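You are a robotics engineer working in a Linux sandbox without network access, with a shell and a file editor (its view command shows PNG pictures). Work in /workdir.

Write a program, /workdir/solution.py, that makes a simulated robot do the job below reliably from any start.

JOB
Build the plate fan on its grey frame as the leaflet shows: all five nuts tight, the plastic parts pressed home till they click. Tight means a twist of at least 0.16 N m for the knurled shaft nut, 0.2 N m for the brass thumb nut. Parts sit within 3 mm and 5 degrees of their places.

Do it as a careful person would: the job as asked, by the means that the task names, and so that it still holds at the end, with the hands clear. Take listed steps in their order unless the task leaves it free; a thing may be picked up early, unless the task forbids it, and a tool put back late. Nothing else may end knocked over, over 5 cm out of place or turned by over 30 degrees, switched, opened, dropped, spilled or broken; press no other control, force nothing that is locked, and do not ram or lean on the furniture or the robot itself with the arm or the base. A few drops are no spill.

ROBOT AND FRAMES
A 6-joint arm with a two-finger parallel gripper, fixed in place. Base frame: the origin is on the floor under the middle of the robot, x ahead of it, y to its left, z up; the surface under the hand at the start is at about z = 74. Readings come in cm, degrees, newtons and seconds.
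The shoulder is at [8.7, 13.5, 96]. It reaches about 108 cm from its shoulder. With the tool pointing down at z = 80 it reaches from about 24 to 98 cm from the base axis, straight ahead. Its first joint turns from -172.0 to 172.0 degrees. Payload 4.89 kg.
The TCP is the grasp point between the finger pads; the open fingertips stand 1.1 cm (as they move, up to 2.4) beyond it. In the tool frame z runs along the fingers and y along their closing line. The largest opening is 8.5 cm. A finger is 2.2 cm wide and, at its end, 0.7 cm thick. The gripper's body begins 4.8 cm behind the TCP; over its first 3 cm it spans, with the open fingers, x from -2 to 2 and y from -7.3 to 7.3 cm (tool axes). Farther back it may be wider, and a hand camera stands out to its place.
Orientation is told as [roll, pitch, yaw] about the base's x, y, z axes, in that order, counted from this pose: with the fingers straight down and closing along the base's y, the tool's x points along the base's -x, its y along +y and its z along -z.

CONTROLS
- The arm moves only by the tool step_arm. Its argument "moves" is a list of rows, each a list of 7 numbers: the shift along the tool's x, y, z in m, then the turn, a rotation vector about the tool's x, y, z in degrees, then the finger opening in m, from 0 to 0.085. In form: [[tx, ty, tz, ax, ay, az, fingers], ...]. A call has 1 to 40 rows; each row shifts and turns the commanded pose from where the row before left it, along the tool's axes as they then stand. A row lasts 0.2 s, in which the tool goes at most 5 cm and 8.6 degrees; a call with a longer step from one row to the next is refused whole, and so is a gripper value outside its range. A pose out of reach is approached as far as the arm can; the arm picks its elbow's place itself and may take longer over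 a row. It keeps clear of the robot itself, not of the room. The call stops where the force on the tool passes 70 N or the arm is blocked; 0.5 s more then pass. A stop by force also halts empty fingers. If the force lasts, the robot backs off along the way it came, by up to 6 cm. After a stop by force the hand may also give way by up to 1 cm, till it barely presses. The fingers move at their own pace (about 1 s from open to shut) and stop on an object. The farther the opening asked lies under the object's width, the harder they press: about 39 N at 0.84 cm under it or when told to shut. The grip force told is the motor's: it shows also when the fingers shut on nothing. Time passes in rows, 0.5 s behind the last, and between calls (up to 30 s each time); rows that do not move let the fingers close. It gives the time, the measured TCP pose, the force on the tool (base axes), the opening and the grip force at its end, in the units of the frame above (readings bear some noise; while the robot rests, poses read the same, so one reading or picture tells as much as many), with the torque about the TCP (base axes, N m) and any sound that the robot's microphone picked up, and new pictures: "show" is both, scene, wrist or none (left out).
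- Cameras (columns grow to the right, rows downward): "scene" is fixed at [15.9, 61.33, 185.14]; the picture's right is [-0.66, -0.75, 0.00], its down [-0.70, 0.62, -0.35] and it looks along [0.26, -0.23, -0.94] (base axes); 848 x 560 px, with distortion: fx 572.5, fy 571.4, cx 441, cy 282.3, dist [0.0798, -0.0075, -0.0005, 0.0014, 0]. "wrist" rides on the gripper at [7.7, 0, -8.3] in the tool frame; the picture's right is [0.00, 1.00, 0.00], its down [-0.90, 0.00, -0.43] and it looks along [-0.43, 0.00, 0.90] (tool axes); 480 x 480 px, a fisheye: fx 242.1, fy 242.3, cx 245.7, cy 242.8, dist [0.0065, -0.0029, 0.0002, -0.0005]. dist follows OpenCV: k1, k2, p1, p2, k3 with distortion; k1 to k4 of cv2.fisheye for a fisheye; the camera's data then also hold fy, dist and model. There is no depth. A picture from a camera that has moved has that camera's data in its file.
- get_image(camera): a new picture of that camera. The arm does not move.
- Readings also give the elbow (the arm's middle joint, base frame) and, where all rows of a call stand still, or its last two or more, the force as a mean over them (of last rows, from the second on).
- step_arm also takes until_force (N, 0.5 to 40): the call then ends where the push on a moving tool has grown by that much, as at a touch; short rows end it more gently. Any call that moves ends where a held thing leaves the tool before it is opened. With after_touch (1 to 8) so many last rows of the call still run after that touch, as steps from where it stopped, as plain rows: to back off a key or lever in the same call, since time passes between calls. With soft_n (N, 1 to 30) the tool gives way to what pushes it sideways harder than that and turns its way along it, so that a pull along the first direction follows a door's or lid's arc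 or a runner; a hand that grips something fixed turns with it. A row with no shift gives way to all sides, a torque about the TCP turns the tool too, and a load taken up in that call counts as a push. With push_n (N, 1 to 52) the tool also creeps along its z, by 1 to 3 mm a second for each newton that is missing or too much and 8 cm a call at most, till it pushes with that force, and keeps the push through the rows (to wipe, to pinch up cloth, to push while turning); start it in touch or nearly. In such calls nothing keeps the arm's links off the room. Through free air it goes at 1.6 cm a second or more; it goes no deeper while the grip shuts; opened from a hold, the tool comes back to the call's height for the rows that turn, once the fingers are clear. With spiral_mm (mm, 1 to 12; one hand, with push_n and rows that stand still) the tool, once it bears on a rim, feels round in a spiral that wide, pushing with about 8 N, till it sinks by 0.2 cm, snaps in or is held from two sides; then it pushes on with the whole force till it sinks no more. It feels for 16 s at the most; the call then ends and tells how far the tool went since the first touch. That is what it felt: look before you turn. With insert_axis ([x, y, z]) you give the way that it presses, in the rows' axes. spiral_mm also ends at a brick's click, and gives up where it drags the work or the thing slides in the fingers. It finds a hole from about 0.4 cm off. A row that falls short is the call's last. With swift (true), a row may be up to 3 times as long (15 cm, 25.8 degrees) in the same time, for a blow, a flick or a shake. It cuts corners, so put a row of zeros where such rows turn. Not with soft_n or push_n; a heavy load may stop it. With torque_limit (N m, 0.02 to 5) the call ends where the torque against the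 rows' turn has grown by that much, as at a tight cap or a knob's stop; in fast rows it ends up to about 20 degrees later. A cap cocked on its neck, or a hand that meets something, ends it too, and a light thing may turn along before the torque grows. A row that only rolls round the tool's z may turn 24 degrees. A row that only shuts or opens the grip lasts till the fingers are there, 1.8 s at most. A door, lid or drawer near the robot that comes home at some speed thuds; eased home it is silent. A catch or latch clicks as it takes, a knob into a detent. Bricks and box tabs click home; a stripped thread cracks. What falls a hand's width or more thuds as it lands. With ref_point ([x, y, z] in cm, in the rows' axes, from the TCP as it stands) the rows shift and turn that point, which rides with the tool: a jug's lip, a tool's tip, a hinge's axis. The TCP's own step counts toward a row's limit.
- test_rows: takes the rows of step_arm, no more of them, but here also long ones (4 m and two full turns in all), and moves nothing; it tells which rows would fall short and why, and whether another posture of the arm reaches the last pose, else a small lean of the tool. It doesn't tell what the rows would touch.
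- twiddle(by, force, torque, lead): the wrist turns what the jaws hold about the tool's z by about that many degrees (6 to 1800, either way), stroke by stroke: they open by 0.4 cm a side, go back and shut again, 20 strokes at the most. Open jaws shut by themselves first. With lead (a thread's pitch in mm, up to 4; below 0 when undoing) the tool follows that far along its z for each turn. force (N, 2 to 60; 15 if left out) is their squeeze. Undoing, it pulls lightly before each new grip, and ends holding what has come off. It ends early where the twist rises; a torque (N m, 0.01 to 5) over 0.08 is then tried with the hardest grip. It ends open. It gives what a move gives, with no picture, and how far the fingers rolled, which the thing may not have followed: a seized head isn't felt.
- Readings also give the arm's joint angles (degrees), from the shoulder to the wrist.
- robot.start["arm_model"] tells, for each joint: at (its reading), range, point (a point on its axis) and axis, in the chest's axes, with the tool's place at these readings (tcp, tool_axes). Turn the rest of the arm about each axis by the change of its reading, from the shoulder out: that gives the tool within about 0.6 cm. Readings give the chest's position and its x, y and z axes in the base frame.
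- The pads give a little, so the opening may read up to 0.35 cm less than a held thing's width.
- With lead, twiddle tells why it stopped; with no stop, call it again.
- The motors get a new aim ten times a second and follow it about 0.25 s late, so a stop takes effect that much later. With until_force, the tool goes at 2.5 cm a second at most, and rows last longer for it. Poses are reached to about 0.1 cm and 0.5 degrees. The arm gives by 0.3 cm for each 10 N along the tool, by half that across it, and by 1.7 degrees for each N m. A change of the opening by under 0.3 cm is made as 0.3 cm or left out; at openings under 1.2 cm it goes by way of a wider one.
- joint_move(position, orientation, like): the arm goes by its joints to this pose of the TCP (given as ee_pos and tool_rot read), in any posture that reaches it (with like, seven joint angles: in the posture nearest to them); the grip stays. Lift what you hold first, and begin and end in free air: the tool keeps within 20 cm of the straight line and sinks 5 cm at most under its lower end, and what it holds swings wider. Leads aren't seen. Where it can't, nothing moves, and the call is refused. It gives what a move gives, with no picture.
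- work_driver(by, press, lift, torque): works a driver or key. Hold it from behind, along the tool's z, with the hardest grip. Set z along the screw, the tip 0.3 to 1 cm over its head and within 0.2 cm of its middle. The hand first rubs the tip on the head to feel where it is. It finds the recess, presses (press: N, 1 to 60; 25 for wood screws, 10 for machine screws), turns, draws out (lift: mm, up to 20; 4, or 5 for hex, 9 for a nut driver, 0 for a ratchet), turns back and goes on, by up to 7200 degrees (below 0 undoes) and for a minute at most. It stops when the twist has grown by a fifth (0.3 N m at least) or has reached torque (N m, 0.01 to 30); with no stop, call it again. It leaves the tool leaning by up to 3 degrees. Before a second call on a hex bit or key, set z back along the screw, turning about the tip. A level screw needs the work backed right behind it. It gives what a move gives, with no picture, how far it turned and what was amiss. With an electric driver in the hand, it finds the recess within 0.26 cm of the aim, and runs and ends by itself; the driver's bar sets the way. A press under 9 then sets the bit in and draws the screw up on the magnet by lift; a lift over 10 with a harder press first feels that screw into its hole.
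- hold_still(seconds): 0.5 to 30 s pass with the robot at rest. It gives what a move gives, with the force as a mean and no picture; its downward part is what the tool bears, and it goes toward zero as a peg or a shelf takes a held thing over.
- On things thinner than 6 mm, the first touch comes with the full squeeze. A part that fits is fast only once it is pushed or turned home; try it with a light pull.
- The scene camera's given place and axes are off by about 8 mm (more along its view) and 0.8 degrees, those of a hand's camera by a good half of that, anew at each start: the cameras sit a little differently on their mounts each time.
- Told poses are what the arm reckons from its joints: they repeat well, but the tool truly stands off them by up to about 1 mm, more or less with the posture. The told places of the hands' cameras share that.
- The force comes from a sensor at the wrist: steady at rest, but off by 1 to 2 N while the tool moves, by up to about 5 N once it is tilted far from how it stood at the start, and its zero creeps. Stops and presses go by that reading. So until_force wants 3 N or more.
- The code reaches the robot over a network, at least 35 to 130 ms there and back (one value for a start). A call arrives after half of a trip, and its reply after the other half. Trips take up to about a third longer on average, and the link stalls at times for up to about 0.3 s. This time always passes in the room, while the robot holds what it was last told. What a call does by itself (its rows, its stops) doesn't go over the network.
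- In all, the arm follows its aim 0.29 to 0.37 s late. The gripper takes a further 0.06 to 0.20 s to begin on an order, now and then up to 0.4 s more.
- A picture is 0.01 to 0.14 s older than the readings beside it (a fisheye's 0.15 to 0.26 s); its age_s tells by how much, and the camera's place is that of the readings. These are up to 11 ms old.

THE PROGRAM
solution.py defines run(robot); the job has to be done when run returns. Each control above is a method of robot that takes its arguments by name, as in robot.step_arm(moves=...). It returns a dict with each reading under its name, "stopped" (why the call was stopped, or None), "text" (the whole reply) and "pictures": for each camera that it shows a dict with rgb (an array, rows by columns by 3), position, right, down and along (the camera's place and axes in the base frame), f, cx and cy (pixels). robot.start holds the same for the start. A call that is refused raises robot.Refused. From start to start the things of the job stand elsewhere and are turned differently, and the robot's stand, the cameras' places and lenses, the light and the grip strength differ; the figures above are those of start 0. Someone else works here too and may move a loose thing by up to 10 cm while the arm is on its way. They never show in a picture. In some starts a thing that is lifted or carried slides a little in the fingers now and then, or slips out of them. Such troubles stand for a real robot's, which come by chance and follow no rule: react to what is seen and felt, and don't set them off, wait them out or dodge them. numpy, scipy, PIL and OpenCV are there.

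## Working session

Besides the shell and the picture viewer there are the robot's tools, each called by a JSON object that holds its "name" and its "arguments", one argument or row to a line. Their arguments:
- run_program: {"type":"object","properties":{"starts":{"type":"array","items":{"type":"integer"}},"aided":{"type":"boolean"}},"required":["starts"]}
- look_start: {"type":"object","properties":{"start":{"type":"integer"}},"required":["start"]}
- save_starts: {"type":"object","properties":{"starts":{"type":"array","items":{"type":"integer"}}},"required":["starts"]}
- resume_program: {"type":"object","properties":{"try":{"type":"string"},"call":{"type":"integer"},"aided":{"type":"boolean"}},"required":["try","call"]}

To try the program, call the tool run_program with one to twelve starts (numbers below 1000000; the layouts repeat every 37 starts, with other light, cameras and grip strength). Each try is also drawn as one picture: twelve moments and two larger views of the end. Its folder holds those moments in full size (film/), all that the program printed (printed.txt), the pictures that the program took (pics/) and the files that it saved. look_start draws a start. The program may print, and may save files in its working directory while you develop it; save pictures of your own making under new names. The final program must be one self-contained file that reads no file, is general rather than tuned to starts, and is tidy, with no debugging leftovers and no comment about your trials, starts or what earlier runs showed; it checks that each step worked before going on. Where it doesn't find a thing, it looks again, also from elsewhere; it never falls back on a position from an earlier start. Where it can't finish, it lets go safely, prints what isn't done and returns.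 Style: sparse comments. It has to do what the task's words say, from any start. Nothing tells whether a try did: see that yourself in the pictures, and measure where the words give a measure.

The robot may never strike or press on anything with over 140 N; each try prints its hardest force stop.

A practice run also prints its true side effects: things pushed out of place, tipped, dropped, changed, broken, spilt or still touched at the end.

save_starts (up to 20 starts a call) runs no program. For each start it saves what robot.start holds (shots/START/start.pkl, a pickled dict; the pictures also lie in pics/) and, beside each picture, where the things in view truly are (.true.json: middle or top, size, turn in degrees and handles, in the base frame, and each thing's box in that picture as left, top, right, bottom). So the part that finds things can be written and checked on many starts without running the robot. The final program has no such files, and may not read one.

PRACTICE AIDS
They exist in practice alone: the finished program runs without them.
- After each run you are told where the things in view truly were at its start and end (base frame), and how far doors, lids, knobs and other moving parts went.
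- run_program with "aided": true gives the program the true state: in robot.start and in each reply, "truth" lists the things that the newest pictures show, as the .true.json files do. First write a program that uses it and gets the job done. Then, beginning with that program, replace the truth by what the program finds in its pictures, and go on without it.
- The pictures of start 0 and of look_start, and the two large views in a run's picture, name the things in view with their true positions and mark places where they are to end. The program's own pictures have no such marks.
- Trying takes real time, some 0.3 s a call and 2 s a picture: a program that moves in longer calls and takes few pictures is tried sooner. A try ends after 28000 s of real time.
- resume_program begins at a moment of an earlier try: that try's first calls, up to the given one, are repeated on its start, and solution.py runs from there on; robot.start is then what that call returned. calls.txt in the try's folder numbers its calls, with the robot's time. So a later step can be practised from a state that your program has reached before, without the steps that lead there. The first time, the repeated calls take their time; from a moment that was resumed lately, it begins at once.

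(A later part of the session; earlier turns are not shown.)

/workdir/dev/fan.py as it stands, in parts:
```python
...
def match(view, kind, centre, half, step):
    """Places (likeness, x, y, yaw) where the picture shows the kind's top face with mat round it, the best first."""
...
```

{"name": "run_program", "arguments": {
  "starts": [86,87,88,89,90,91,92,93,94,95,96,97],
  "aided": true
}}

```text
start 86: the program ran to its end; ended at 2185 s after 944 calls; force stops 0; side effects: none; picture: runs/029_start86/film.png
truly, at the start (base frame, cm): plate fan frame middle [66.0, 48.9, 79.5], turned -90.0 degrees; small stator middle [49.5, 11.7, 75.2], turned -124.0 degrees; sealed bearing middle [47.3, 64.9, 74.5], turned -65.0 degrees; sealed bearing middle [45.9, 41.7, 74.5], turned 112.0 degrees; brass spacer middle [80.5, 48.2, 74.6], turned 110.0 degrees; small rotor middle [58.2, 24.8, 76.9], turned -91.0 degrees; guard sleeve middle [46.1, 73.2, 75.8], turned -3.0 degrees; guard sleeve middle [51.3, 90.4, 75.8], turned 119.0 degrees; guard sleeve middle [50.1, 85.6, 75.8], turned -155.0 degrees; guard sleeve middle [54.5, 84.5, 75.8], turned -88.0 degrees; small wire guard middle [66.6, 74.2, 76.5], turned -88.0 degrees; knurled shaft nut middle [51.2, 19.7, 74.8], turned -127.0 degrees; blue impeller middle [73.1, 25.4, 75.6], turned -79.0 degrees; white nose cap middle [59.0, 10.0, 75.0], turned 160.0 degrees; terminal block middle [45.2, 29.1, 75.1], turned 11.0 degrees; small capacitor middle [50.7, 52.8, 75.3], turned 173.0 degrees
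truly, at the end (base frame, cm): plate fan frame middle [68.6, 48.6, 79.5], turned -93.0 degrees; small stator middle [68.7, 51.7, 75.8], turned 124.0 degrees; sealed bearing middle [68.8, 51.7, 77.7], turned -26.0 degrees; sealed bearing middle [45.9, 41.7, 74.5], turned 112.0 degrees; brass spacer middle [72.4, 48.4, 74.9], turned -97.0 degrees; small rotor middle [58.2, 24.8, 76.9], turned -91.0 degrees; guard sleeve middle [46.1, 73.2, 75.8], turned -3.0 degrees; guard sleeve middle [51.3, 90.4, 75.8], turned 119.0 degrees; guard sleeve middle [50.1, 85.6, 75.8], turned -155.0 degrees; guard sleeve middle [54.5, 84.5, 75.8], turned -88.0 degrees; small wire guard middle [66.6, 74.2, 76.5], turned -88.0 degrees; knurled shaft nut middle [51.2, 19.7, 74.8], turned -127.0 degrees; blue impeller middle [73.1, 25.4, 75.6], turned -79.0 degrees; white nose cap middle [59.0, 10.0, 75.0], turned 160.0 degrees; terminal block middle [45.2, 29.1, 75.1], turned 11.0 degrees; small capacitor middle [50.7, 52.8, 75.3], turned 173.0 degrees
real 2354s

start 87: the program ran to its end; ended at 2794 s after 1191 calls; force stops 0; side effects: none; picture: runs/029_start87/film.png
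truly, at the start (base frame, cm): plate fan frame middle [62.6, 29.8, 79.5], turned -89.0 degrees; small stator middle [43.6, -3.8, 75.2], turned -60.0 degrees; sealed bearing middle [76.8, 28.1, 74.5], turned 15.0 degrees; sealed bearing middle [45.8, 28.7, 74.5], turned -96.0 degrees; brass spacer middle [47.8, 66.5, 74.6], turned -40.0 degrees; small rotor middle [52.7, -9.5, 76.9], turned -100.0 degrees; guard sleeve middle [38.6, 57.4, 75.8], turned 1.0 degrees; guard sleeve middle [50.8, 47.1, 75.8], turned 140.0 degrees; guard sleeve middle [55.3, 69.7, 75.8], turned -74.0 degrees; guard sleeve middle [49.7, 57.7, 75.8], turned 179.0 degrees; small wire guard middle [65.2, 54.6, 76.5], turned -92.0 degrees; knurled shaft nut middle [47.4, 5.6, 74.8], turned -67.0 degrees; blue impeller middle [61.9, 7.3, 75.6], turned -85.0 degrees; white nose cap middle [62.7, -6.8, 75.0], turned 130.0 degrees; terminal block middle [40.8, 28.2, 75.1], turned -128.0 degrees; small capacitor middle [43.3, 20.4, 75.3], turned 122.0 degrees
truly, at the end (base frame, cm): plate fan frame middle [65.3, 32.3, 79.5], turned -91.0 degrees; small rotor middle [65.4, 35.4, 77.8], turned -69.0 degrees; guard sleeve middle [38.6, 57.4, 75.8], turned 1.0 degrees; guard sleeve middle [50.8, 47.1, 75.8], turned 140.0 degrees; guard sleeve middle [55.3, 69.7, 75.8], turned -74.0 degrees; guard sleeve middle [49.7, 57.7, 75.8], turned 179.0 degrees; small wire guard middle [65.3, 55.6, 76.5], turned -91.0 degrees; knurled shaft nut middle [65.3, 35.4, 81.2], turned 175.0 degrees; blue impeller middle [61.9, 7.3, 75.6], turned -85.0 degrees; white nose cap middle [62.7, -6.8, 75.0], turned 130.0 degrees; terminal block middle [40.8, 28.2, 75.1], turned -128.0 degrees; small capacitor middle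 [43.3, 20.4, 75.3], turned 122.0 degrees; terminal cover middle [63.9, -18.3, 75.9], turned 86.0 degrees; brass thumb nut middle [48.5, 37.7, 74.8], turned 174.0 degrees; brass thumb nut middle [42.5, 67.7, 74.8], turned 155.0 degrees; brass thumb nut middle [38.0, 63.0, 74.8], turned 71.0 degrees
real 3010s

start 88: the program ran to its end; ended at 4510 s after 1917 calls; force stops 0; side effects: none; picture: runs/029_start88/film.png
truly, at the start (base frame, cm): plate fan frame middle [64.3, -47.8, 79.5], turned -134.0 degrees; small stator middle [51.5, -24.8, 75.2], turned 110.0 degrees; sealed bearing middle [48.2, -40.0, 74.5], turned 37.0 degrees; sealed bearing middle [40.0, -47.7, 74.5], turned -61.0 degrees; brass spacer middle [67.6, -10.1, 74.6], turned 115.0 degrees; small rotor middle [34.3, -55.1, 76.9], turned 174.0 degrees; guard sleeve middle [77.4, -5.4, 75.8], turned -148.0 degrees; guard sleeve middle [83.4, -4.8, 75.8], turned -111.0 degrees; guard sleeve middle [93.4, -1.0, 75.8], turned -30.0 degrees; guard sleeve middle [65.6, -26.9, 75.8], turned -173.0 degrees; small wire guard middle [85.6, -22.2, 76.5], turned 133.0 degrees; knurled shaft nut middle [44.3, -43.3, 74.8], turned -65.0 degrees; blue impeller middle [49.8, -67.0, 75.6], turned -133.0 degrees; white nose cap middle [36.0, -72.1, 75.0], turned 136.0 degrees; terminal block middle [41.1, -59.4, 75.1], turned -105.0 degrees; small capacitor middle [78.8, -37.4, 75.3], turned 24.0 degrees
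truly, at the end (base frame, cm): plate fan frame middle [67.7, -43.4, 79.5], turned -135.0 degrees; small rotor middle [69.9, -41.3, 77.8], turned -122.0 degrees; guard sleeve middle [77.4, -5.4, 75.8], turned -148.0 degrees; guard sleeve middle [83.4, -4.8, 75.8], turned -111.0 degrees; guard sleeve middle [93.4, -1.0, 75.8], turned -30.0 degrees; guard sleeve middle [65.6, -26.9, 75.8], turned -173.0 degrees; small wire guard middle [85.6, -22.2, 76.5], turned 133.0 degrees; knurled shaft nut middle [69.9, -41.2, 81.2], turned 104.0 degrees; blue impeller middle [49.8, -67.0, 75.6], turned -133.0 degrees; white nose cap middle [36.0, -72.1, 75.0], turned 136.0 degrees; terminal block middle [41.1, -59.4, 75.1], turned -105.0 degrees; small capacitor middle [47.8, -49.1, 75.3], turned -61.0 degrees; terminal cover middle [42.0, -80.1, 75.9], turned -126.0 degrees; brass thumb nut middle [71.9, -16.8, 74.8], turned -43.0 degrees; brass thumb nut middle [61.6, -13.7, 74.8], turned 78.0 degrees; brass thumb nut middle [79.8, -9.0, 74.8], turned -170.0 degrees
real 4257s

start 89: the program ran to its end; ended at 2422 s after 1043 calls; force stops 0; side effects: none; picture: runs/029_start89/film.png
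truly, at the start (base frame, cm): plate fan frame middle [54.5, 39.8, 79.5], turned -90.0 degrees; small stator middle [37.8, 14.6, 75.2], turned -155.0 degrees; sealed bearing middle [37.0, 53.7, 74.5], turned 69.0 degrees; sealed bearing middle [35.1, 23.6, 74.5], turned -43.0 degrees; brass spacer middle [38.5, 63.8, 74.6], turned -128.0 degrees; small rotor middle [44.3, 4.0, 76.9], turned -66.0 degrees; guard sleeve middle [37.8, 47.8, 75.8], turned -163.0 degrees; guard sleeve middle [39.4, 68.9, 75.8], turned -6.0 degrees; guard sleeve middle [39.6, 74.0, 75.8], turned -175.0 degrees; guard sleeve middle [44.9, 66.0, 75.8], turned -78.0 degrees; small wire guard middle [59.1, 68.5, 76.5], turned -73.0 degrees; knurled shaft nut middle [39.7, 32.4, 74.8], turned 91.0 degrees; blue impeller middle [64.5, 12.1, 75.6], turned -94.0 degrees; white nose cap middle [60.9, -10.1, 75.0], turned -158.0 degrees; terminal block middle [45.2, 15.6, 75.1], turned 127.0 degrees; small capacitor middle [46.2, 90.4, 75.3], turned -40.0 degrees
truly, at the end (base frame, cm): plate fan frame middle [54.3, 39.9, 79.5], turned -90.0 degrees; small stator middle [54.3, 42.9, 75.8], turned -140.0 degrees; sealed bearing middle [54.3, 43.0, 77.7], turned -165.0 degrees; sealed bearing middle [50.2, 40.7, 74.5], turned 125.0 degrees; brass spacer middle [54.3, 43.0, 78.8], turned 92.0 degrees; small rotor middle [37.3, -16.9, 76.9], turned -60.0 degrees; guard sleeve middle [37.8, 47.8, 75.8], turned -163.0 degrees; guard sleeve middle [39.4, 68.9, 75.8], turned -6.0 degrees; guard sleeve middle [39.6, 74.0, 75.8], turned -175.0 degrees; guard sleeve middle [44.9, 66.0, 75.8], turned -78.0 degrees; small wire guard middle [59.1, 68.5, 76.5], turned -73.0 degrees; knurled shaft nut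 middle [39.7, 32.4, 74.8], turned 91.0 degrees; blue impeller middle [64.5, 12.1, 75.6], turned -94.0 degrees; white nose cap middle [60.9, -10.1, 75.0], turned -158.0 degrees; terminal block middle [45.2, 15.6, 75.1], turned 127.0 degrees; small capacitor middle [46.2, 90.4, 75.3], turned -40.0 degrees
real 2747s

start 90: the program ran to its end; ended at 3849 s after 1526 calls; force stops 0; side effects: none; picture: runs/029_start90/film.png
truly, at the start (base frame, cm): plate fan frame middle [55.2, 33.7, 79.5], turned -91.0 degrees; small stator middle [47.5, 6.9, 75.2], turned 88.0 degrees; sealed bearing middle [46.6, 57.5, 74.5], turned -66.0 degrees; sealed bearing middle [44.6, 14.9, 74.5], turned 169.0 degrees; brass spacer middle [32.4, 44.2, 74.6], turned -170.0 degrees; small rotor middle [38.9, -4.3, 76.9], turned -86.0 degrees; guard sleeve middle [68.7, 44.3, 75.8], turned -49.0 degrees; guard sleeve middle [39.0, 23.7, 75.8], turned -19.0 degrees; guard sleeve middle [36.2, 67.0, 75.8], turned 45.0 degrees; guard sleeve middle [50.9, 65.2, 75.8], turned 86.0 degrees; small wire guard middle [66.9, 59.7, 76.5], turned 7.0 degrees; knurled shaft nut middle [39.5, 17.2, 74.8], turned 67.0 degrees; blue impeller middle [59.8, 7.6, 75.6], turned -93.0 degrees; white nose cap middle [74.3, -13.0, 75.0], turned -34.0 degrees; terminal block middle [71.6, 17.8, 75.1], turned -158.0 degrees; small capacitor middle [45.3, 66.9, 75.3], turned 70.0 degrees
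truly, at the end (base frame, cm): plate fan frame middle [56.4, 36.1, 79.5], turned -91.0 degrees; small rotor middle [56.3, 39.2, 77.8], turned -75.0 degrees; guard sleeve middle [68.7, 44.3, 75.8], turned -49.0 degrees; guard sleeve middle [39.0, 23.7, 75.8], turned -19.0 degrees; guard sleeve middle [36.2, 67.0, 75.8], turned 45.0 degrees; guard sleeve middle [50.9, 65.2, 75.8], turned 86.0 degrees; small wire guard middle [67.9, 59.8, 76.5], turned 8.0 degrees; knurled shaft nut middle [56.4, 39.2, 81.2], turned -169.0 degrees; blue impeller middle [59.8, 7.6, 75.6], turned -93.0 degrees; white nose cap middle [74.3, -13.0, 75.0], turned -34.0 degrees; terminal block middle [71.6, 17.8, 75.1], turned -158.0 degrees; small capacitor middle [45.3, 66.9, 75.3], turned 70.0 degrees; terminal cover middle [56.5, -12.7, 75.9], turned 94.0 degrees; brass thumb nut middle [57.3, 77.0, 74.8], turned -68.0 degrees; brass thumb nut middle [41.7, 49.4, 74.8], turned -111.0 degrees; brass thumb nut middle [39.4, 58.4, 74.8], turned 20.0 degrees
real 3948s

start 91: the program ran to its end; ended at 3279 s after 1375 calls; force stops 0; side effects: none; picture: runs/029_start91/film.png
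truly, at the start (base frame, cm): plate fan frame middle [56.1, 39.6, 79.5], turned -98.0 degrees; small stator middle [32.3, 16.2, 75.2], turned -3.0 degrees; sealed bearing middle [28.3, 40.2, 74.5], turned 6.0 degrees; sealed bearing middle [39.8, 28.1, 74.5], turned 144.0 degrees; brass spacer middle [41.0, 38.9, 74.6], turned -176.0 degrees; small rotor middle [36.5, -6.7, 76.9], turned -177.0 degrees; guard sleeve middle [39.6, 22.4, 75.8], turned 67.0 degrees; guard sleeve middle [37.6, 66.4, 75.8], turned 148.0 degrees; guard sleeve middle [47.2, 81.1, 75.8], turned 27.0 degrees; guard sleeve middle [32.6, 39.0, 75.8], turned -177.0 degrees; small wire guard middle [49.9, 66.0, 76.5], turned -85.0 degrees; knurled shaft nut middle [40.0, 44.7, 74.8], turned 152.0 degrees; blue impeller middle [52.8, 16.0, 75.6], turned -91.0 degrees; white nose cap middle [56.1, 3.6, 75.0], turned -71.0 degrees; terminal block middle [48.1, 0.4, 75.1], turned 10.0 degrees; small capacitor middle [42.0, 90.6, 75.3], turned 126.0 degrees
truly, at the end (base frame, cm): plate fan frame middle [52.2, 43.3, 79.5], turned -95.0 degrees; small rotor middle [52.5, 46.3, 77.8], turned -124.0 degrees; guard sleeve middle [39.6, 22.4, 75.8], turned 67.0 degrees; guard sleeve middle [37.6, 66.4, 75.8], turned 148.0 degrees; guard sleeve middle [47.2, 81.1, 75.8], turned 27.0 degrees; guard sleeve middle [32.6, 39.0, 75.8], turned -177.0 degrees; small wire guard middle [49.9, 66.0, 76.5], turned -85.0 degrees; knurled shaft nut middle [52.5, 46.3, 81.2], turned 171.0 degrees; blue impeller middle [52.4, 46.4, 79.1], turned 145.0 degrees; white nose cap middle [56.1, 3.6, 75.0], turned -71.0 degrees; terminal block middle [48.1, 0.4, 75.1], turned 10.0 degrees; small capacitor middle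 [42.0, 90.6, 75.3], turned 126.0 degrees; terminal cover middle [70.2, -8.4, 75.9], turned -26.0 degrees; brass thumb nut middle [33.8, 59.7, 74.8], turned -75.0 degrees; brass thumb nut middle [33.5, 66.7, 74.8], turned -20.0 degrees; brass thumb nut middle [29.4, 71.6, 74.8], turned -154.0 degrees
real 3469s

start 92: the program ran to its end; ended at 872 s after 370 calls; force stops 0; side effects: none; picture: runs/029_start92/film.png
truly, at the start (base frame, cm): plate fan frame middle [55.2, 33.8, 79.5], turned -97.0 degrees; small stator middle [46.6, 3.7, 75.2], turned -4.0 degrees; sealed bearing middle [40.0, 41.5, 74.5], turned 123.0 degrees; sealed bearing middle [37.3, 14.6, 74.5], turned 84.0 degrees; brass spacer middle [72.0, 41.0, 74.6], turned 33.0 degrees; small rotor middle [36.5, 3.5, 76.9], turned -9.0 degrees; guard sleeve middle [35.2, 63.9, 75.8], turned 125.0 degrees; guard sleeve middle [41.3, 70.3, 75.8], turned 174.0 degrees; guard sleeve middle [68.9, 73.5, 75.8], turned -33.0 degrees; guard sleeve middle [43.0, 51.6, 75.8], turned 168.0 degrees; small wire guard middle [59.3, 60.8, 76.5], turned -88.0 degrees; knurled shaft nut middle [37.0, 33.0, 74.8], turned -108.0 degrees; blue impeller middle [61.4, 7.3, 75.6], turned -101.0 degrees; white nose cap middle [54.9, -9.6, 75.0], turned -73.0 degrees; terminal block middle [44.3, 11.1, 75.1], turned -51.0 degrees; small capacitor middle [35.8, 25.1, 75.3], turned 124.0 degrees
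truly, at the end (base frame, cm): plate fan frame middle [70.5, -2.4, 82.0], turned -176.0 degrees; small stator middle [73.5, -2.7, 78.2], turned -50.0 degrees; sealed bearing middle [40.0, 41.5, 74.5], turned 123.0 degrees; sealed bearing middle [42.2, 36.0, 74.5], turned 84.0 degrees; brass spacer middle [73.2, 0.6, 74.9], turned 91.0 degrees; small rotor middle [36.5, 3.5, 76.9], turned -9.0 degrees; guard sleeve middle [35.2, 63.9, 75.8], turned 125.0 degrees; guard sleeve middle [41.3, 70.3, 75.8], turned 174.0 degrees; guard sleeve middle [68.9, 73.5, 75.8], turned -33.0 degrees; guard sleeve middle [43.0, 51.6, 75.8], turned 168.0 degrees; small wire guard middle [59.3, 60.8, 76.5], turned -88.0 degrees; knurled shaft nut middle [37.0, 33.0, 74.8], turned -108.0 degrees; blue impeller middle [60.3, 7.7, 75.8], turned -101.0 degrees; white nose cap middle [54.9, -9.6, 75.0], turned -73.0 degrees; terminal block middle [44.3, 11.1, 75.1], turned -51.0 degrees; small capacitor middle [35.8, 25.1, 75.3], turned 124.0 degrees
real 1010s

start 93: the program ran to its end; ended at 3560 s after 1512 calls; force stops 0; side effects: none; picture: runs/029_start93/film.png
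truly, at the start (base frame, cm): plate fan frame middle [53.9, 50.8, 79.5], turned -94.0 degrees; small stator middle [51.1, -1.2, 75.2], turned 148.0 degrees; sealed bearing middle [35.3, 94.1, 74.5], turned 112.0 degrees; sealed bearing middle [37.5, 71.8, 74.5], turned 18.0 degrees; brass spacer middle [73.2, 50.1, 74.6], turned 66.0 degrees; small rotor middle [47.2, 19.2, 76.9], turned -91.0 degrees; guard sleeve middle [33.7, 44.2, 75.8], turned -149.0 degrees; guard sleeve middle [64.3, 87.3, 75.8], turned -86.0 degrees; guard sleeve middle [39.1, 65.0, 75.8], turned -101.0 degrees; guard sleeve middle [44.9, 70.6, 75.8], turned -75.0 degrees; small wire guard middle [58.5, 75.0, 76.5], turned -90.0 degrees; knurled shaft nut middle [37.1, 18.7, 74.8], turned 28.0 degrees; blue impeller middle [65.7, 24.7, 75.6], turned -91.0 degrees; white nose cap middle [44.4, 30.6, 75.0], turned -172.0 degrees; terminal block middle [54.7, 8.2, 75.1], turned -157.0 degrees; small capacitor middle [51.3, 90.5, 75.3], turned 17.0 degrees
truly, at the end (base frame, cm): plate fan frame middle [55.6, 52.9, 79.5], turned -92.0 degrees; small rotor middle [55.8, 56.1, 77.8], turned -36.0 degrees; guard sleeve middle [33.7, 44.2, 75.8], turned -149.0 degrees; guard sleeve middle [64.3, 87.3, 75.8], turned -86.0 degrees; guard sleeve middle [39.1, 65.0, 75.8], turned -101.0 degrees; guard sleeve middle [44.9, 70.6, 75.8], turned -75.0 degrees; small wire guard middle [58.5, 75.0, 76.5], turned -90.0 degrees; blue impeller middle [55.7, 55.9, 79.1], turned -104.0 degrees; white nose cap middle [55.8, 56.1, 81.7], turned 166.0 degrees; small capacitor middle [61.1, 42.6, 75.2], turned -88.0 degrees; terminal cover middle [55.3, 43.0, 76.4], turned 88.0 degrees; brass thumb nut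 middle [35.1, 52.3, 74.8], turned 51.0 degrees; brass thumb nut middle [45.8, 75.4, 74.8], turned 5.0 degrees; brass thumb nut middle [43.6, 83.2, 74.8], turned -168.0 degrees; brass thumb nut middle [40.2, 87.6, 74.8], turned -12.0 degrees; plate fan leaflet middle [90.7, 58.4, 87.3], turned -96.0 degrees
real 3706s

start 94: the program ran to its end; ended at 1902 s after 773 calls; force stops 0; side effects: pf blue bin was pushed out of place; pf yellow bin was pushed out of place; picture: runs/029_start94/film.png
truly, at the start (base frame, cm): plate fan frame middle [55.6, 40.4, 79.5], turned -96.0 degrees; small stator middle [48.5, 19.6, 75.2], turned 87.0 degrees; sealed bearing middle [42.6, 75.4, 74.5], turned -58.0 degrees; sealed bearing middle [73.1, 35.8, 74.5], turned 36.0 degrees; brass spacer middle [38.8, 30.4, 74.6], turned 104.0 degrees; small rotor middle [56.6, -6.2, 76.9], turned 140.0 degrees; guard sleeve middle [40.0, 45.7, 75.8], turned 59.0 degrees; guard sleeve middle [52.4, 87.7, 75.8], turned 67.0 degrees; guard sleeve middle [41.7, 54.8, 75.8], turned -116.0 degrees; guard sleeve middle [58.9, 71.6, 75.8], turned -59.0 degrees; small wire guard middle [75.1, 66.9, 76.5], turned 92.0 degrees; knurled shaft nut middle [52.8, 8.6, 74.8], turned -149.0 degrees; blue impeller middle [65.0, 14.8, 75.6], turned -93.0 degrees; white nose cap middle [43.4, 7.2, 75.0], turned -133.0 degrees; terminal block middle [51.9, 2.3, 75.1], turned -62.0 degrees; small capacitor middle [39.9, 38.3, 75.3], turned -17.0 degrees
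truly, at the end (base frame, cm): plate fan frame middle [55.7, 40.3, 79.5], turned -96.0 degrees; small rotor middle [56.1, 43.5, 77.8], turned 153.0 degrees; guard sleeve middle [40.0, 45.7, 75.8], turned 59.0 degrees; guard sleeve middle [52.4, 87.7, 75.8], turned 67.0 degrees; guard sleeve middle [41.7, 54.8, 75.8], turned -116.0 degrees; guard sleeve middle [58.9, 71.6, 75.8], turned -59.0 degrees; small wire guard middle [75.1, 66.9, 76.5], turned 92.0 degrees; blue impeller middle [56.1, 43.3, 79.1], turned -99.0 degrees; white nose cap middle [56.1, 43.5, 81.7], turned 100.0 degrees; terminal block middle [52.8, 30.7, 76.0], turned 84.0 degrees; small capacitor middle [56.4, 30.3, 76.2], turned 84.0 degrees; terminal cover middle [37.9, 36.6, 75.9], turned 47.0 degrees; brass thumb nut middle [44.1, 83.3, 74.8], turned 81.0 degrees; brass thumb nut middle [52.0, 71.9, 74.8], turned -88.0 degrees; brass thumb nut middle [37.7, 65.8, 74.8], turned 76.0 degrees; brass thumb nut middle [59.9, 63.3, 74.8], turned -15.0 degrees
real 2249s

start 95: the program ran to its end; ended at 3712 s after 1634 calls; force stops 0; side effects: none; picture: runs/029_start95/film.png
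truly, at the start (base frame, cm): plate fan frame middle [57.8, 40.9, 79.5], turned -171.0 degrees; small stator middle [35.5, 29.6, 75.2], turned -169.0 degrees; sealed bearing middle [48.0, 56.4, 74.5], turned -15.0 degrees; sealed bearing middle [33.7, 16.1, 74.5], turned 3.0 degrees; brass spacer middle [32.5, 43.6, 74.6], turned -71.0 degrees; small rotor middle [45.6, 21.8, 76.9], turned -12.0 degrees; guard sleeve middle [35.4, 58.1, 75.8], turned 99.0 degrees; guard sleeve middle [64.6, 58.9, 75.8], turned 42.0 degrees; guard sleeve middle [42.0, 60.1, 75.8], turned 91.0 degrees; guard sleeve middle [73.1, 58.8, 75.8], turned 68.0 degrees; small wire guard middle [63.3, 81.6, 76.5], turned -7.0 degrees; knurled shaft nut middle [43.7, 14.5, 74.8], turned -29.0 degrees; blue impeller middle [62.6, 18.6, 75.6], turned -91.0 degrees; white nose cap middle [43.2, 5.1, 75.0], turned 55.0 degrees; terminal block middle [50.3, 8.6, 75.1], turned 137.0 degrees; small capacitor middle [41.3, 64.8, 75.3], turned 89.0 degrees
truly, at the end (base frame, cm): plate fan frame middle [57.8, 40.9, 79.5], turned -171.0 degrees; small rotor middle [60.9, 41.3, 77.8], turned 164.0 degrees; guard sleeve middle [54.2, 32.3, 81.4], turned -72.0 degrees; guard sleeve middle [51.7, 48.1, 81.4], turned -122.0 degrees; guard sleeve middle [53.1, 35.9, 76.2], turned 39.0 degrees; guard sleeve middle [67.6, 50.5, 81.4], turned 179.0 degrees; small wire guard middle [63.3, 81.6, 76.5], turned -7.0 degrees; blue impeller middle [60.9, 41.2, 79.1], turned -92.0 degrees; white nose cap middle [60.9, 41.3, 81.7], turned -135.0 degrees; terminal cover middle [48.0, 39.4, 76.4], turned -171.0 degrees; brass thumb nut middle [39.5, 83.8, 74.8], turned -41.0 degrees; brass thumb nut middle [34.2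, 81.6, 74.8], turned -137.0 degrees; brass thumb nut middle [38.9, 43.9, 74.8], turned 106.0 degrees; brass thumb nut middle [59.9, 62.1, 74.8], turned 59.0 degrees
real 3638s

start 96: the program ran to its end; ended at 3553 s after 1337 calls; force stops 0; side effects: none; picture: runs/029_start96/film.png
truly, at the start (base frame, cm): plate fan frame middle [50.9, 34.0, 79.5], turned -92.0 degrees; small stator middle [32.8, 17.9, 75.2], turned -157.0 degrees; sealed bearing middle [33.6, 63.1, 74.5], turned -105.0 degrees; sealed bearing middle [34.9, 1.0, 74.5], turned -162.0 degrees; brass spacer middle [28.6, 55.0, 74.6], turned -99.0 degrees; small rotor middle [44.4, -5.1, 76.9], turned -179.0 degrees; guard sleeve middle [29.5, 35.1, 75.8], turned -73.0 degrees; guard sleeve middle [30.2, 75.3, 75.8], turned -77.0 degrees; guard sleeve middle [69.4, 47.4, 75.8], turned 130.0 degrees; guard sleeve middle [31.5, 80.7, 75.8], turned 175.0 degrees; small wire guard middle [55.3, 68.0, 76.5], turned -139.0 degrees; knurled shaft nut middle [41.0, 5.9, 74.8], turned -99.0 degrees; blue impeller middle [56.6, 11.0, 75.6], turned -85.0 degrees; white nose cap middle [40.6, -14.3, 75.0], turned 113.0 degrees; terminal block middle [29.0, 11.3, 75.1], turned -90.0 degrees; small capacitor middle [66.1, 33.5, 75.3], turned 166.0 degrees
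truly, at the end (base frame, cm): plate fan frame middle [50.9, 34.1, 79.5], turned -92.0 degrees; small rotor middle [51.0, 37.2, 77.8], turned -150.0 degrees; guard sleeve middle [59.1, 44.9, 81.4], turned 101.0 degrees; guard sleeve middle [58.8, 28.9, 81.4], turned 111.0 degrees; guard sleeve middle [43.2, 45.3, 81.4], turned 147.0 degrees; guard sleeve middle [42.7, 29.4, 81.4], turned 83.0 degrees; small wire guard middle [51.0, 37.1, 82.5], turned -2.0 degrees; blue impeller middle [51.0, 37.0, 79.1], turned -86.0 degrees; white nose cap middle [51.0, 37.2, 81.8], turned 72.0 degrees; terminal cover middle [50.6, 24.2, 76.4], turned 88.0 degrees; brass thumb nut middle [43.2, 45.4, 84.3], turned 104.0 degrees; brass thumb nut middle [42.7, 29.4, 84.3], turned -113.0 degrees; brass thumb nut middle [59.2, 44.9, 84.3], turned 87.0 degrees; brass thumb nut middle [58.7, 28.9, 84.3], turned -80.0 degrees; plate fan leaflet middle [83.5, 25.8, 87.3], turned -86.0 degrees
real 4246s

start 97: the program ran to its end; ended at 3721 s after 1566 calls; force stops 0; side effects: none; picture: runs/029_start97/film.png
truly, at the start (base frame, cm): plate fan frame middle [52.8, 38.3, 79.5], turned -84.0 degrees; small stator middle [39.1, 15.1, 75.2], turned 23.0 degrees; sealed bearing middle [28.9, 32.0, 74.5], turned 172.0 degrees; sealed bearing middle [36.1, 51.7, 74.5], turned 167.0 degrees; brass spacer middle [32.8, 15.3, 74.6], turned 89.0 degrees; small rotor middle [36.3, 1.8, 76.9], turned -55.0 degrees; guard sleeve middle [52.4, 85.3, 75.8], turned -106.0 degrees; guard sleeve middle [37.8, 63.1, 75.8], turned -12.0 degrees; guard sleeve middle [32.3, 74.4, 75.8], turned 178.0 degrees; guard sleeve middle [29.2, 86.2, 75.8], turned -145.0 degrees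; small wire guard middle [62.0, 70.5, 76.5], turned 177.0 degrees; knurled shaft nut middle [36.6, 31.0, 74.8], turned -82.0 degrees; blue impeller middle [54.1, 11.8, 75.6], turned -90.0 degrees; white nose cap middle [47.9, -0.7, 75.0], turned 89.0 degrees; terminal block middle [29.2, 25.7, 75.1], turned -49.0 degrees; small capacitor middle [32.2, 43.0, 75.3], turned 131.0 degrees
truly, at the end (base frame, cm): plate fan frame middle [52.7, 38.1, 79.5], turned -85.0 degrees; small rotor middle [52.5, 41.2, 77.8], turned 119.0 degrees; guard sleeve middle [59.7, 49.8, 81.4], turned -17.0 degrees; guard sleeve middle [43.8, 48.4, 81.4], turned -52.0 degrees; guard sleeve middle [45.1, 32.5, 81.4], turned -106.0 degrees; small wire guard middle [52.4, 41.1, 82.5], turned 5.0 degrees; blue impeller middle [52.5, 41.0, 79.1], turned -85.0 degrees; white nose cap middle [52.5, 41.2, 81.8], turned 114.0 degrees; terminal cover middle [53.5, 28.2, 76.4], turned -85.0 degrees; brass thumb nut middle [45.1, 32.5, 84.3], turned -74.0 degrees; brass thumb nut middle [-11.1, 11.5, 5.8], turned 52.0 degrees; brass thumb nut middle [61.0, 33.9, 84.3], turned -82.0 degrees; brass thumb nut middle [43.8, 48.5, 84.3], turned 149.0 degrees; plate fan leaflet middle [84.4, 31.3, 87.3], turned -82.0 degrees
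real 4054s
```

```bash
cd /workdir; for d in runs/029*; do echo "== ${d#runs/029_start}: $(grep -E ' DROP | DONE | END ' $d/events.txt | sed -E 's/^[0-9]+ DROP (\w+).*/\1/; s/^[0-9]+ DONE.*/./; s/^[0-9]+ END/END/' | tr '\n' ' ' | sed 's/\. \././g;s/\. \././g' | cut -c1-220)"; done
```

```text
== 86: . bearing bearing bearing . spacer END Failed('the spacer could not be picked up')  
== 87: . bearing . spacer spacer spacer . bearing bearing . shaft . END Failed('TEST OVER')  
== 88: . bearing bearing . spacer . bearing bearing . shaft shaft shaft . END Failed('TEST OVER')  
== 89: stator . spacer . bearing . rotor rotor END Failed('the rotor did not go onto its seat')  
== 90: . bearing . rotor rotor rotor . shaft shaft shaft . END Failed('TEST OVER')  
== 91: . bearing . bearing . shaft shaft shaft shaft . impeller . END Failed('TEST OVER')  
== 92: . spacer END Failed('the frame could not be measured')  
== 93: . . shaft . terminal . capacitor . cover cover cover . END Failed('TEST OVER')  
== 94: . . shaft . . cover END Failed('no cover was found')  
== 95: . rotor . . sleeve . sleeve . sleeve . END Failed('no sleeve was found')  
== 96: . . nose . . sleeve . guard guard . thumb . 
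== 97: . bearing . . . guard . thumb . thumb . thumb . END Failed('TEST OVER')  
```

```bash
cd /workdir; f(){ grep -v "fit_frame\|is_bare\|plan_grasp\|plan_set_down\|plan_roll\|close_on.*True\|fit_part\| fish \|slide view\|frame_stayed\|slide_frame" $1 | sed 's/ yaw [-0-9]* tilt.*//' | cut -c1-${2:-170}; }; echo 92; f runs/029_start92/events.txt | sed -n '/DROP/,$p' | head -16; echo 86; f runs/029_start86/events.txt | sed -n '/DROP spacer/,$p' | head -22
```

```text
92
150 DROP spacer (1.91 -0.46 16.00)
151 put_down -> False 
162 FALLEN spacer -> (6.30 -3.40)spacer~(1.40 2.00)1.61 tips 0.3 truth ((6.20 -3.30 1.00 90))
175 FISH slide (-0.16 -2.75 0.00) went (-0.17 -2.59 0.00)
187 FALLEN spacer -> (3.60 -3.30)spacer~(1.60 1.80)1.57 tips 0.3 truth ((3.60 -3.40 1.00 90))
204 FISH shut G((51.85 31.26 2.67) 220 -10 2.10) rel yaw -43 cost 62 crowd 24 above 0.0 gap 2.21 True
213 put_down G((73.46 0.29 2.55) -26.12 0.00 2.10) -> True 
213 take_out spacer~(1.60 1.80)1.57 (51.76 31.09 83.38) G((51.85 31.26 2.67) 220 -10 2.10) -> None 
223 FALLEN spacer -> (1.25 0.05)spacer~(0.85 1.27)2.00 tips 4.5 truth ()
240 FISH shut G((55.50 33.09 6.72) 90 0 1.29) rel yaw -173 cost 32 crowd 29 above -0.0 gap 0.0 False
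240 take_out spacer~(0.85 1.27)2.00 (55.37 33.05 38.32) G((55.50 33.09 6.72) 90 0 1.29) -> None 
251 FALLEN spacer -> (-0.32 -0.96)spacer~(1.07 2.33)1.81 tips 3.2 truth ()
268 FISH shut G((53.69 35.81 5.54) 320 -10 2.32) rel yaw 57 cost 88 crowd 58 above 0.1 gap 0.0 False
268 take_out spacer~(1.07 2.33)1.81 (54.56 35.02 109.89) G((53.69 35.81 5.54) 320 -10 2.32) -> None 
279 FALLEN spacer -> (-0.05 -0.05)spacer~(2.55 2.69)1.13 tips 3.8 truth ()
299 FISH shut G((55.89 33.94 5.94) 50 0 3.00) rel yaw 147 cost 75 crowd 21 above -0.1 gap 3.2 True
86
493 DROP spacer (1.56 5.49 15.94)
494 put_down -> False 
507 FALLEN spacer -> (3.76 5.82)spacer~(1.61 1.88)1.49 tips 0.3 truth ((3.70 5.80 0.90 90))
517 FISH slide (2.27 -0.22 0.00) went (2.02 -0.16 0.00)
531 FALLEN spacer -> None truth ((3.60 3.90 0.90 90))
539 locate spacer -> (spacer~(1.50 1.81)1.66 (72.34 48.48 180.00)) 
553 close_on spacer~(1.50 1.81)1.66 G((72.34 48.48 2.57) 450.00 0 1.50) -> False 
553 grasp spacer~(1.50 1.81)1.66 (72.34 48.48 180.00) G((72.34 48.48 2.57) 450.00 0 1.50) -> False gap 3.08
557 locate spacer -> (spacer~(1.50 1.89)1.59 (72.38 48.48 0.00)) 
572 close_on spacer~(1.50 1.89)1.59 G((72.38 48.48 2.57) 90.00 0 1.50) -> False 
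572 grasp spacer~(1.50 1.89)1.59 (72.38 48.48 0.00) G((72.38 48.48 2.57) 90.00 0 1.50) -> False gap 3.08
575 locate spacer -> (spacer~(1.48 1.88)1.62 (72.40 48.49 171.87)) 
589 close_on spacer~(1.48 1.88)1.62 G((72.40 48.49 2.56) 351.87 0 1.88) -> False 
589 grasp spacer~(1.48 1.88)1.62 (72.40 48.49 171.87) G((72.40 48.49 2.56) 351.87 0 1.88) -> False gap 3.48
593 locate spacer -> (spacer~(1.50 1.89)1.59 (72.36 48.49 -0.00)) 
605 close_on spacer~(1.50 1.89)1.59 G((72.36 48.49 2.57) 90.00 0 1.50) -> False 
605 grasp spacer~(1.50 1.89)1.59 (72.36 48.49 -0.00) G((72.36 48.49 2.57) 90.00 0 1.50) -> False gap 3.08
608 locate spacer -> (spacer~(1.50 1.89)1.59 (72.33 48.49 -0.00)) 
623 close_on spacer~(1.50 1.89)1.59 G((72.33 48.49 2.57) 90.00 0 1.50) -> False 
623 grasp spacer~(1.50 1.89)1.59 (72.33 48.49 -0.00) G((72.33 48.49 2.57) 90.00 0 1.50) -> False gap 3.08
626 locate spacer -> (spacer~(1.50 1.81)1.66 (72.37 48.46 180.00)) 
641 close_on spacer~(1.50 1.81)1.66 G((72.37 48.46 2.57) 450.00 0 1.50) -> False 
```

```bash
cd /workdir; f(){ grep -v "fit_frame\|is_bare\|plan_grasp\|plan_set_down\|plan_roll\|close_on.*True\|fit_part\| fish \|slide view\|frame_stayed\|slide_frame\|take_out" $1 | sed 's/ yaw [-0-9]* tilt.*//' | cut -c1-${2:-150}; }; echo 89; f runs/029_start89/events.txt | sed -n '/DROP rotor/,$p' | head -34; echo 94; f runs/029_start94/events.txt | sed -n '/DROP cover/,$p' | head -24
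```

```text
89
470 DROP rotor (-1.79 -0.06 18.69)
471 put_down -> False 
481 FALLEN rotor -> (-2.50 -0.60)rotor~(5.20 5.80)6.20 tips 5.6 truth ((-2.30 -0.80 6.60 43))
497 FISH shut G((53.95 45.35 7.42) 90 0 5.31) rel yaw -180 cost 133 crowd 3 above -0.1 gap 6.27 False
508 FALLEN rotor -> (-3.03 -0.78)rotor~(4.32 5.19)6.20 tips 5.6 truth ((-2.30 -0.90 6.60 43))
523 FISH shut G((53.60 45.96 7.74) 110 10 4.39) rel yaw -160 cost 120 crowd 10 above 0.8 gap 4.11 True
533 put_down G((44.54 58.81 3.83) -44.14 0.00 4.39) -> True 
544 FALLEN rotor -> None truth ((-17.90 -13.60 2.90 0))
563 feel_top rotor -0.50 -> 0.04 
563 stands rotor (41.03 60.75 0.00) view -> True 
563 locate rotor -> (rotor (41.03 60.75 0.00)) 
576 grasp rotor (41.03 60.75 0.00) G((41.03 60.75 5.71) 80.00 0 4.15) -> True gap 4.2
580 DROP rotor (-5.25 -3.61 18.74)
581 put_down -> False 
592 FALLEN rotor -> (-4.36 0.96)rotor~(6.01 6.65)5.68 tips 4.4 truth ((-3.80 0.90 5.20 101))
603 FISH shut G((55.10 46.35 6.15) 120 -10 6.36) rel yaw -150 cost 179 crowd 109 above 0.0 gap 6.21 True
620 FALLEN rotor -> (-4.60 -1.50)rotor~(5.40 6.00)6.20 tips 3.8 truth ((-4.40 -0.90 5.00 88))
635 FISH shut G((53.89 48.72 5.51) 50 10 6.50) rel yaw 140 cost 193 crowd 201 above 1.3 gap 2.64 False
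647 FALLEN rotor -> (-4.15 -2.35)rotor~(5.94 6.08)6.04 tips 2.8 truth ((-3.80 -2.40 5.10 89))
664 FISH shut G((52.07 46.24 4.69) 120 -22 6.25) rel yaw -150 cost 215 crowd 17 above -0.1 gap 6.03 True
673 put_down G((39.29 57.93 3.38) 93.64 0.00 6.25) -> True 
683 FALLEN rotor -> None truth ((-13.10 -15.10 2.80 108))
693 locate rotor -> (rotor~(5.79 6.96)5.68 (39.21 55.93 11.31)) 
706 grasp rotor~(5.79 6.96)5.68 (39.21 55.93 11.31) G((38.96 55.88 3.34) 11.31 -30 6.96) -> True gap 2.28
707 SLIP False rotor tcp (38.92 55.84 16.35) src (39.21 55.93 11.31) [([39.6, 57.7, 76.8], 108)]
708 put_down G((52.71 19.64 3.15) -36.98 60 6.96) -> False 
719 FALLEN rotor -> None truth ((-14.80 -14.70 2.80 108))
723 locate rotor -> (rotor~(5.82 6.43)5.84 (39.69 57.50 25.20)) 
739 grasp rotor~(5.82 6.43)5.84 (39.69 57.50 25.20) G((39.39 57.36 3.55) 25.20 -30 6.43) -> True gap 2.28
740 SLIP False rotor tcp (39.49 57.37 17.07) src (39.69 57.50 25.20) [([39.2, 60.4, 76.8], 108)]
741 put_down G((52.82 19.60 3.24) -36.95 60 6.43) -> False 
751 FALLEN rotor -> None truth ((-17.50 -15.10 2.80 108))
757 locate rotor -> (rotor~(5.56 6.64)5.92 (39.22 60.32 51.84)) 
772 grasp rotor~(5.56 6.64)5.92 (39.22 60.32 51.84) G((39.03 60.08 3.54) 51.84 -30 6.64) -> True gap 2.25
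94
631 DROP cover (12.85 -0.92 16.93)
632 put_down -> False 
645 FALLEN cover -> None truth ((8.80 -17.20 1.90 180))
682 survey 16 36 -> None 
721 survey 11 31 -> None 
771 survey 8 27 -> None 
771 locate cover RAISED Failed('no cover was found')
771 END Failed('no cover was found') 
```

```bash
cd /workdir; python3 - <<'X'
import re
for l in open('runs/029_start94/log.txt'):
    m=re.match(r'(\d+) step.*F\[(\S+), (\S+), (\S+)\]',l)
    if m and int(m[1])>645 and (max(abs(float(x)) for x in m.groups()[1:])>4 or 'stopped' in l or 'heard' in l): print(re.sub(r'joints allow[^\]]*\]','',l.strip())[:200])
X
grep -v "^#" runs/029_start94/log.txt | awk '$1>645' | grep step | sed -E 's/.*p\[([^]]*)\] r\[([^]]*)\].*/\1|\2/' | awk -F'[,|]' '$1>75{printf "(%.0f %.0f %.0f t%.0f y%.0f) ",$1,$2,$3,$5,$6}'; ls runs/029_start94/film | tail -3
```

```text
655 step 7  p[89.84, 50.53, 16.37] r[0.1, 25.2, 177.7] F[-1.9, -1.6, 4.6] M[-0.08, 0.01, -0.01] g6.4/1.7 | 
657 step 15  p[85.36, 15.04, 15.45] r[-0.3, -0.2, 154.1] F[0.1, -0.3, -0.3] M[0.04, 0.0, 0.01] g6.37/0.0 |  | heard: thud
(82 -1 16 t-0 y-11) (77 50 16 t0 y179) (77 50 16 t0 y180) (90 51 16 t25 y178) (85 15 15 t-0 y154) (85 15 16 t-0 y154) (77 65 25 t25 y-171) (77 65 25 t25 y-171) (81 40 28 t0 y19) (83 -1 28 t0 y-11) (90 13 16 t0 y-0) (76 68 20 t25 y-169) (76 58 20 t25 y-175) (76 59 20 t25 y-174) (80 44 23 t0 y22) (81 30 23 t-0 y12) (83 -1 23 t0 y-11) (79 20 16 t0 y158) (80 62 16 t25 y-174) (78 46 19 t-0 y23) (82 35 19 t-0 y15) (83 -1 18 t0 y-11) 09_1440s.png
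10_1636s.png
11_1902s.png
```

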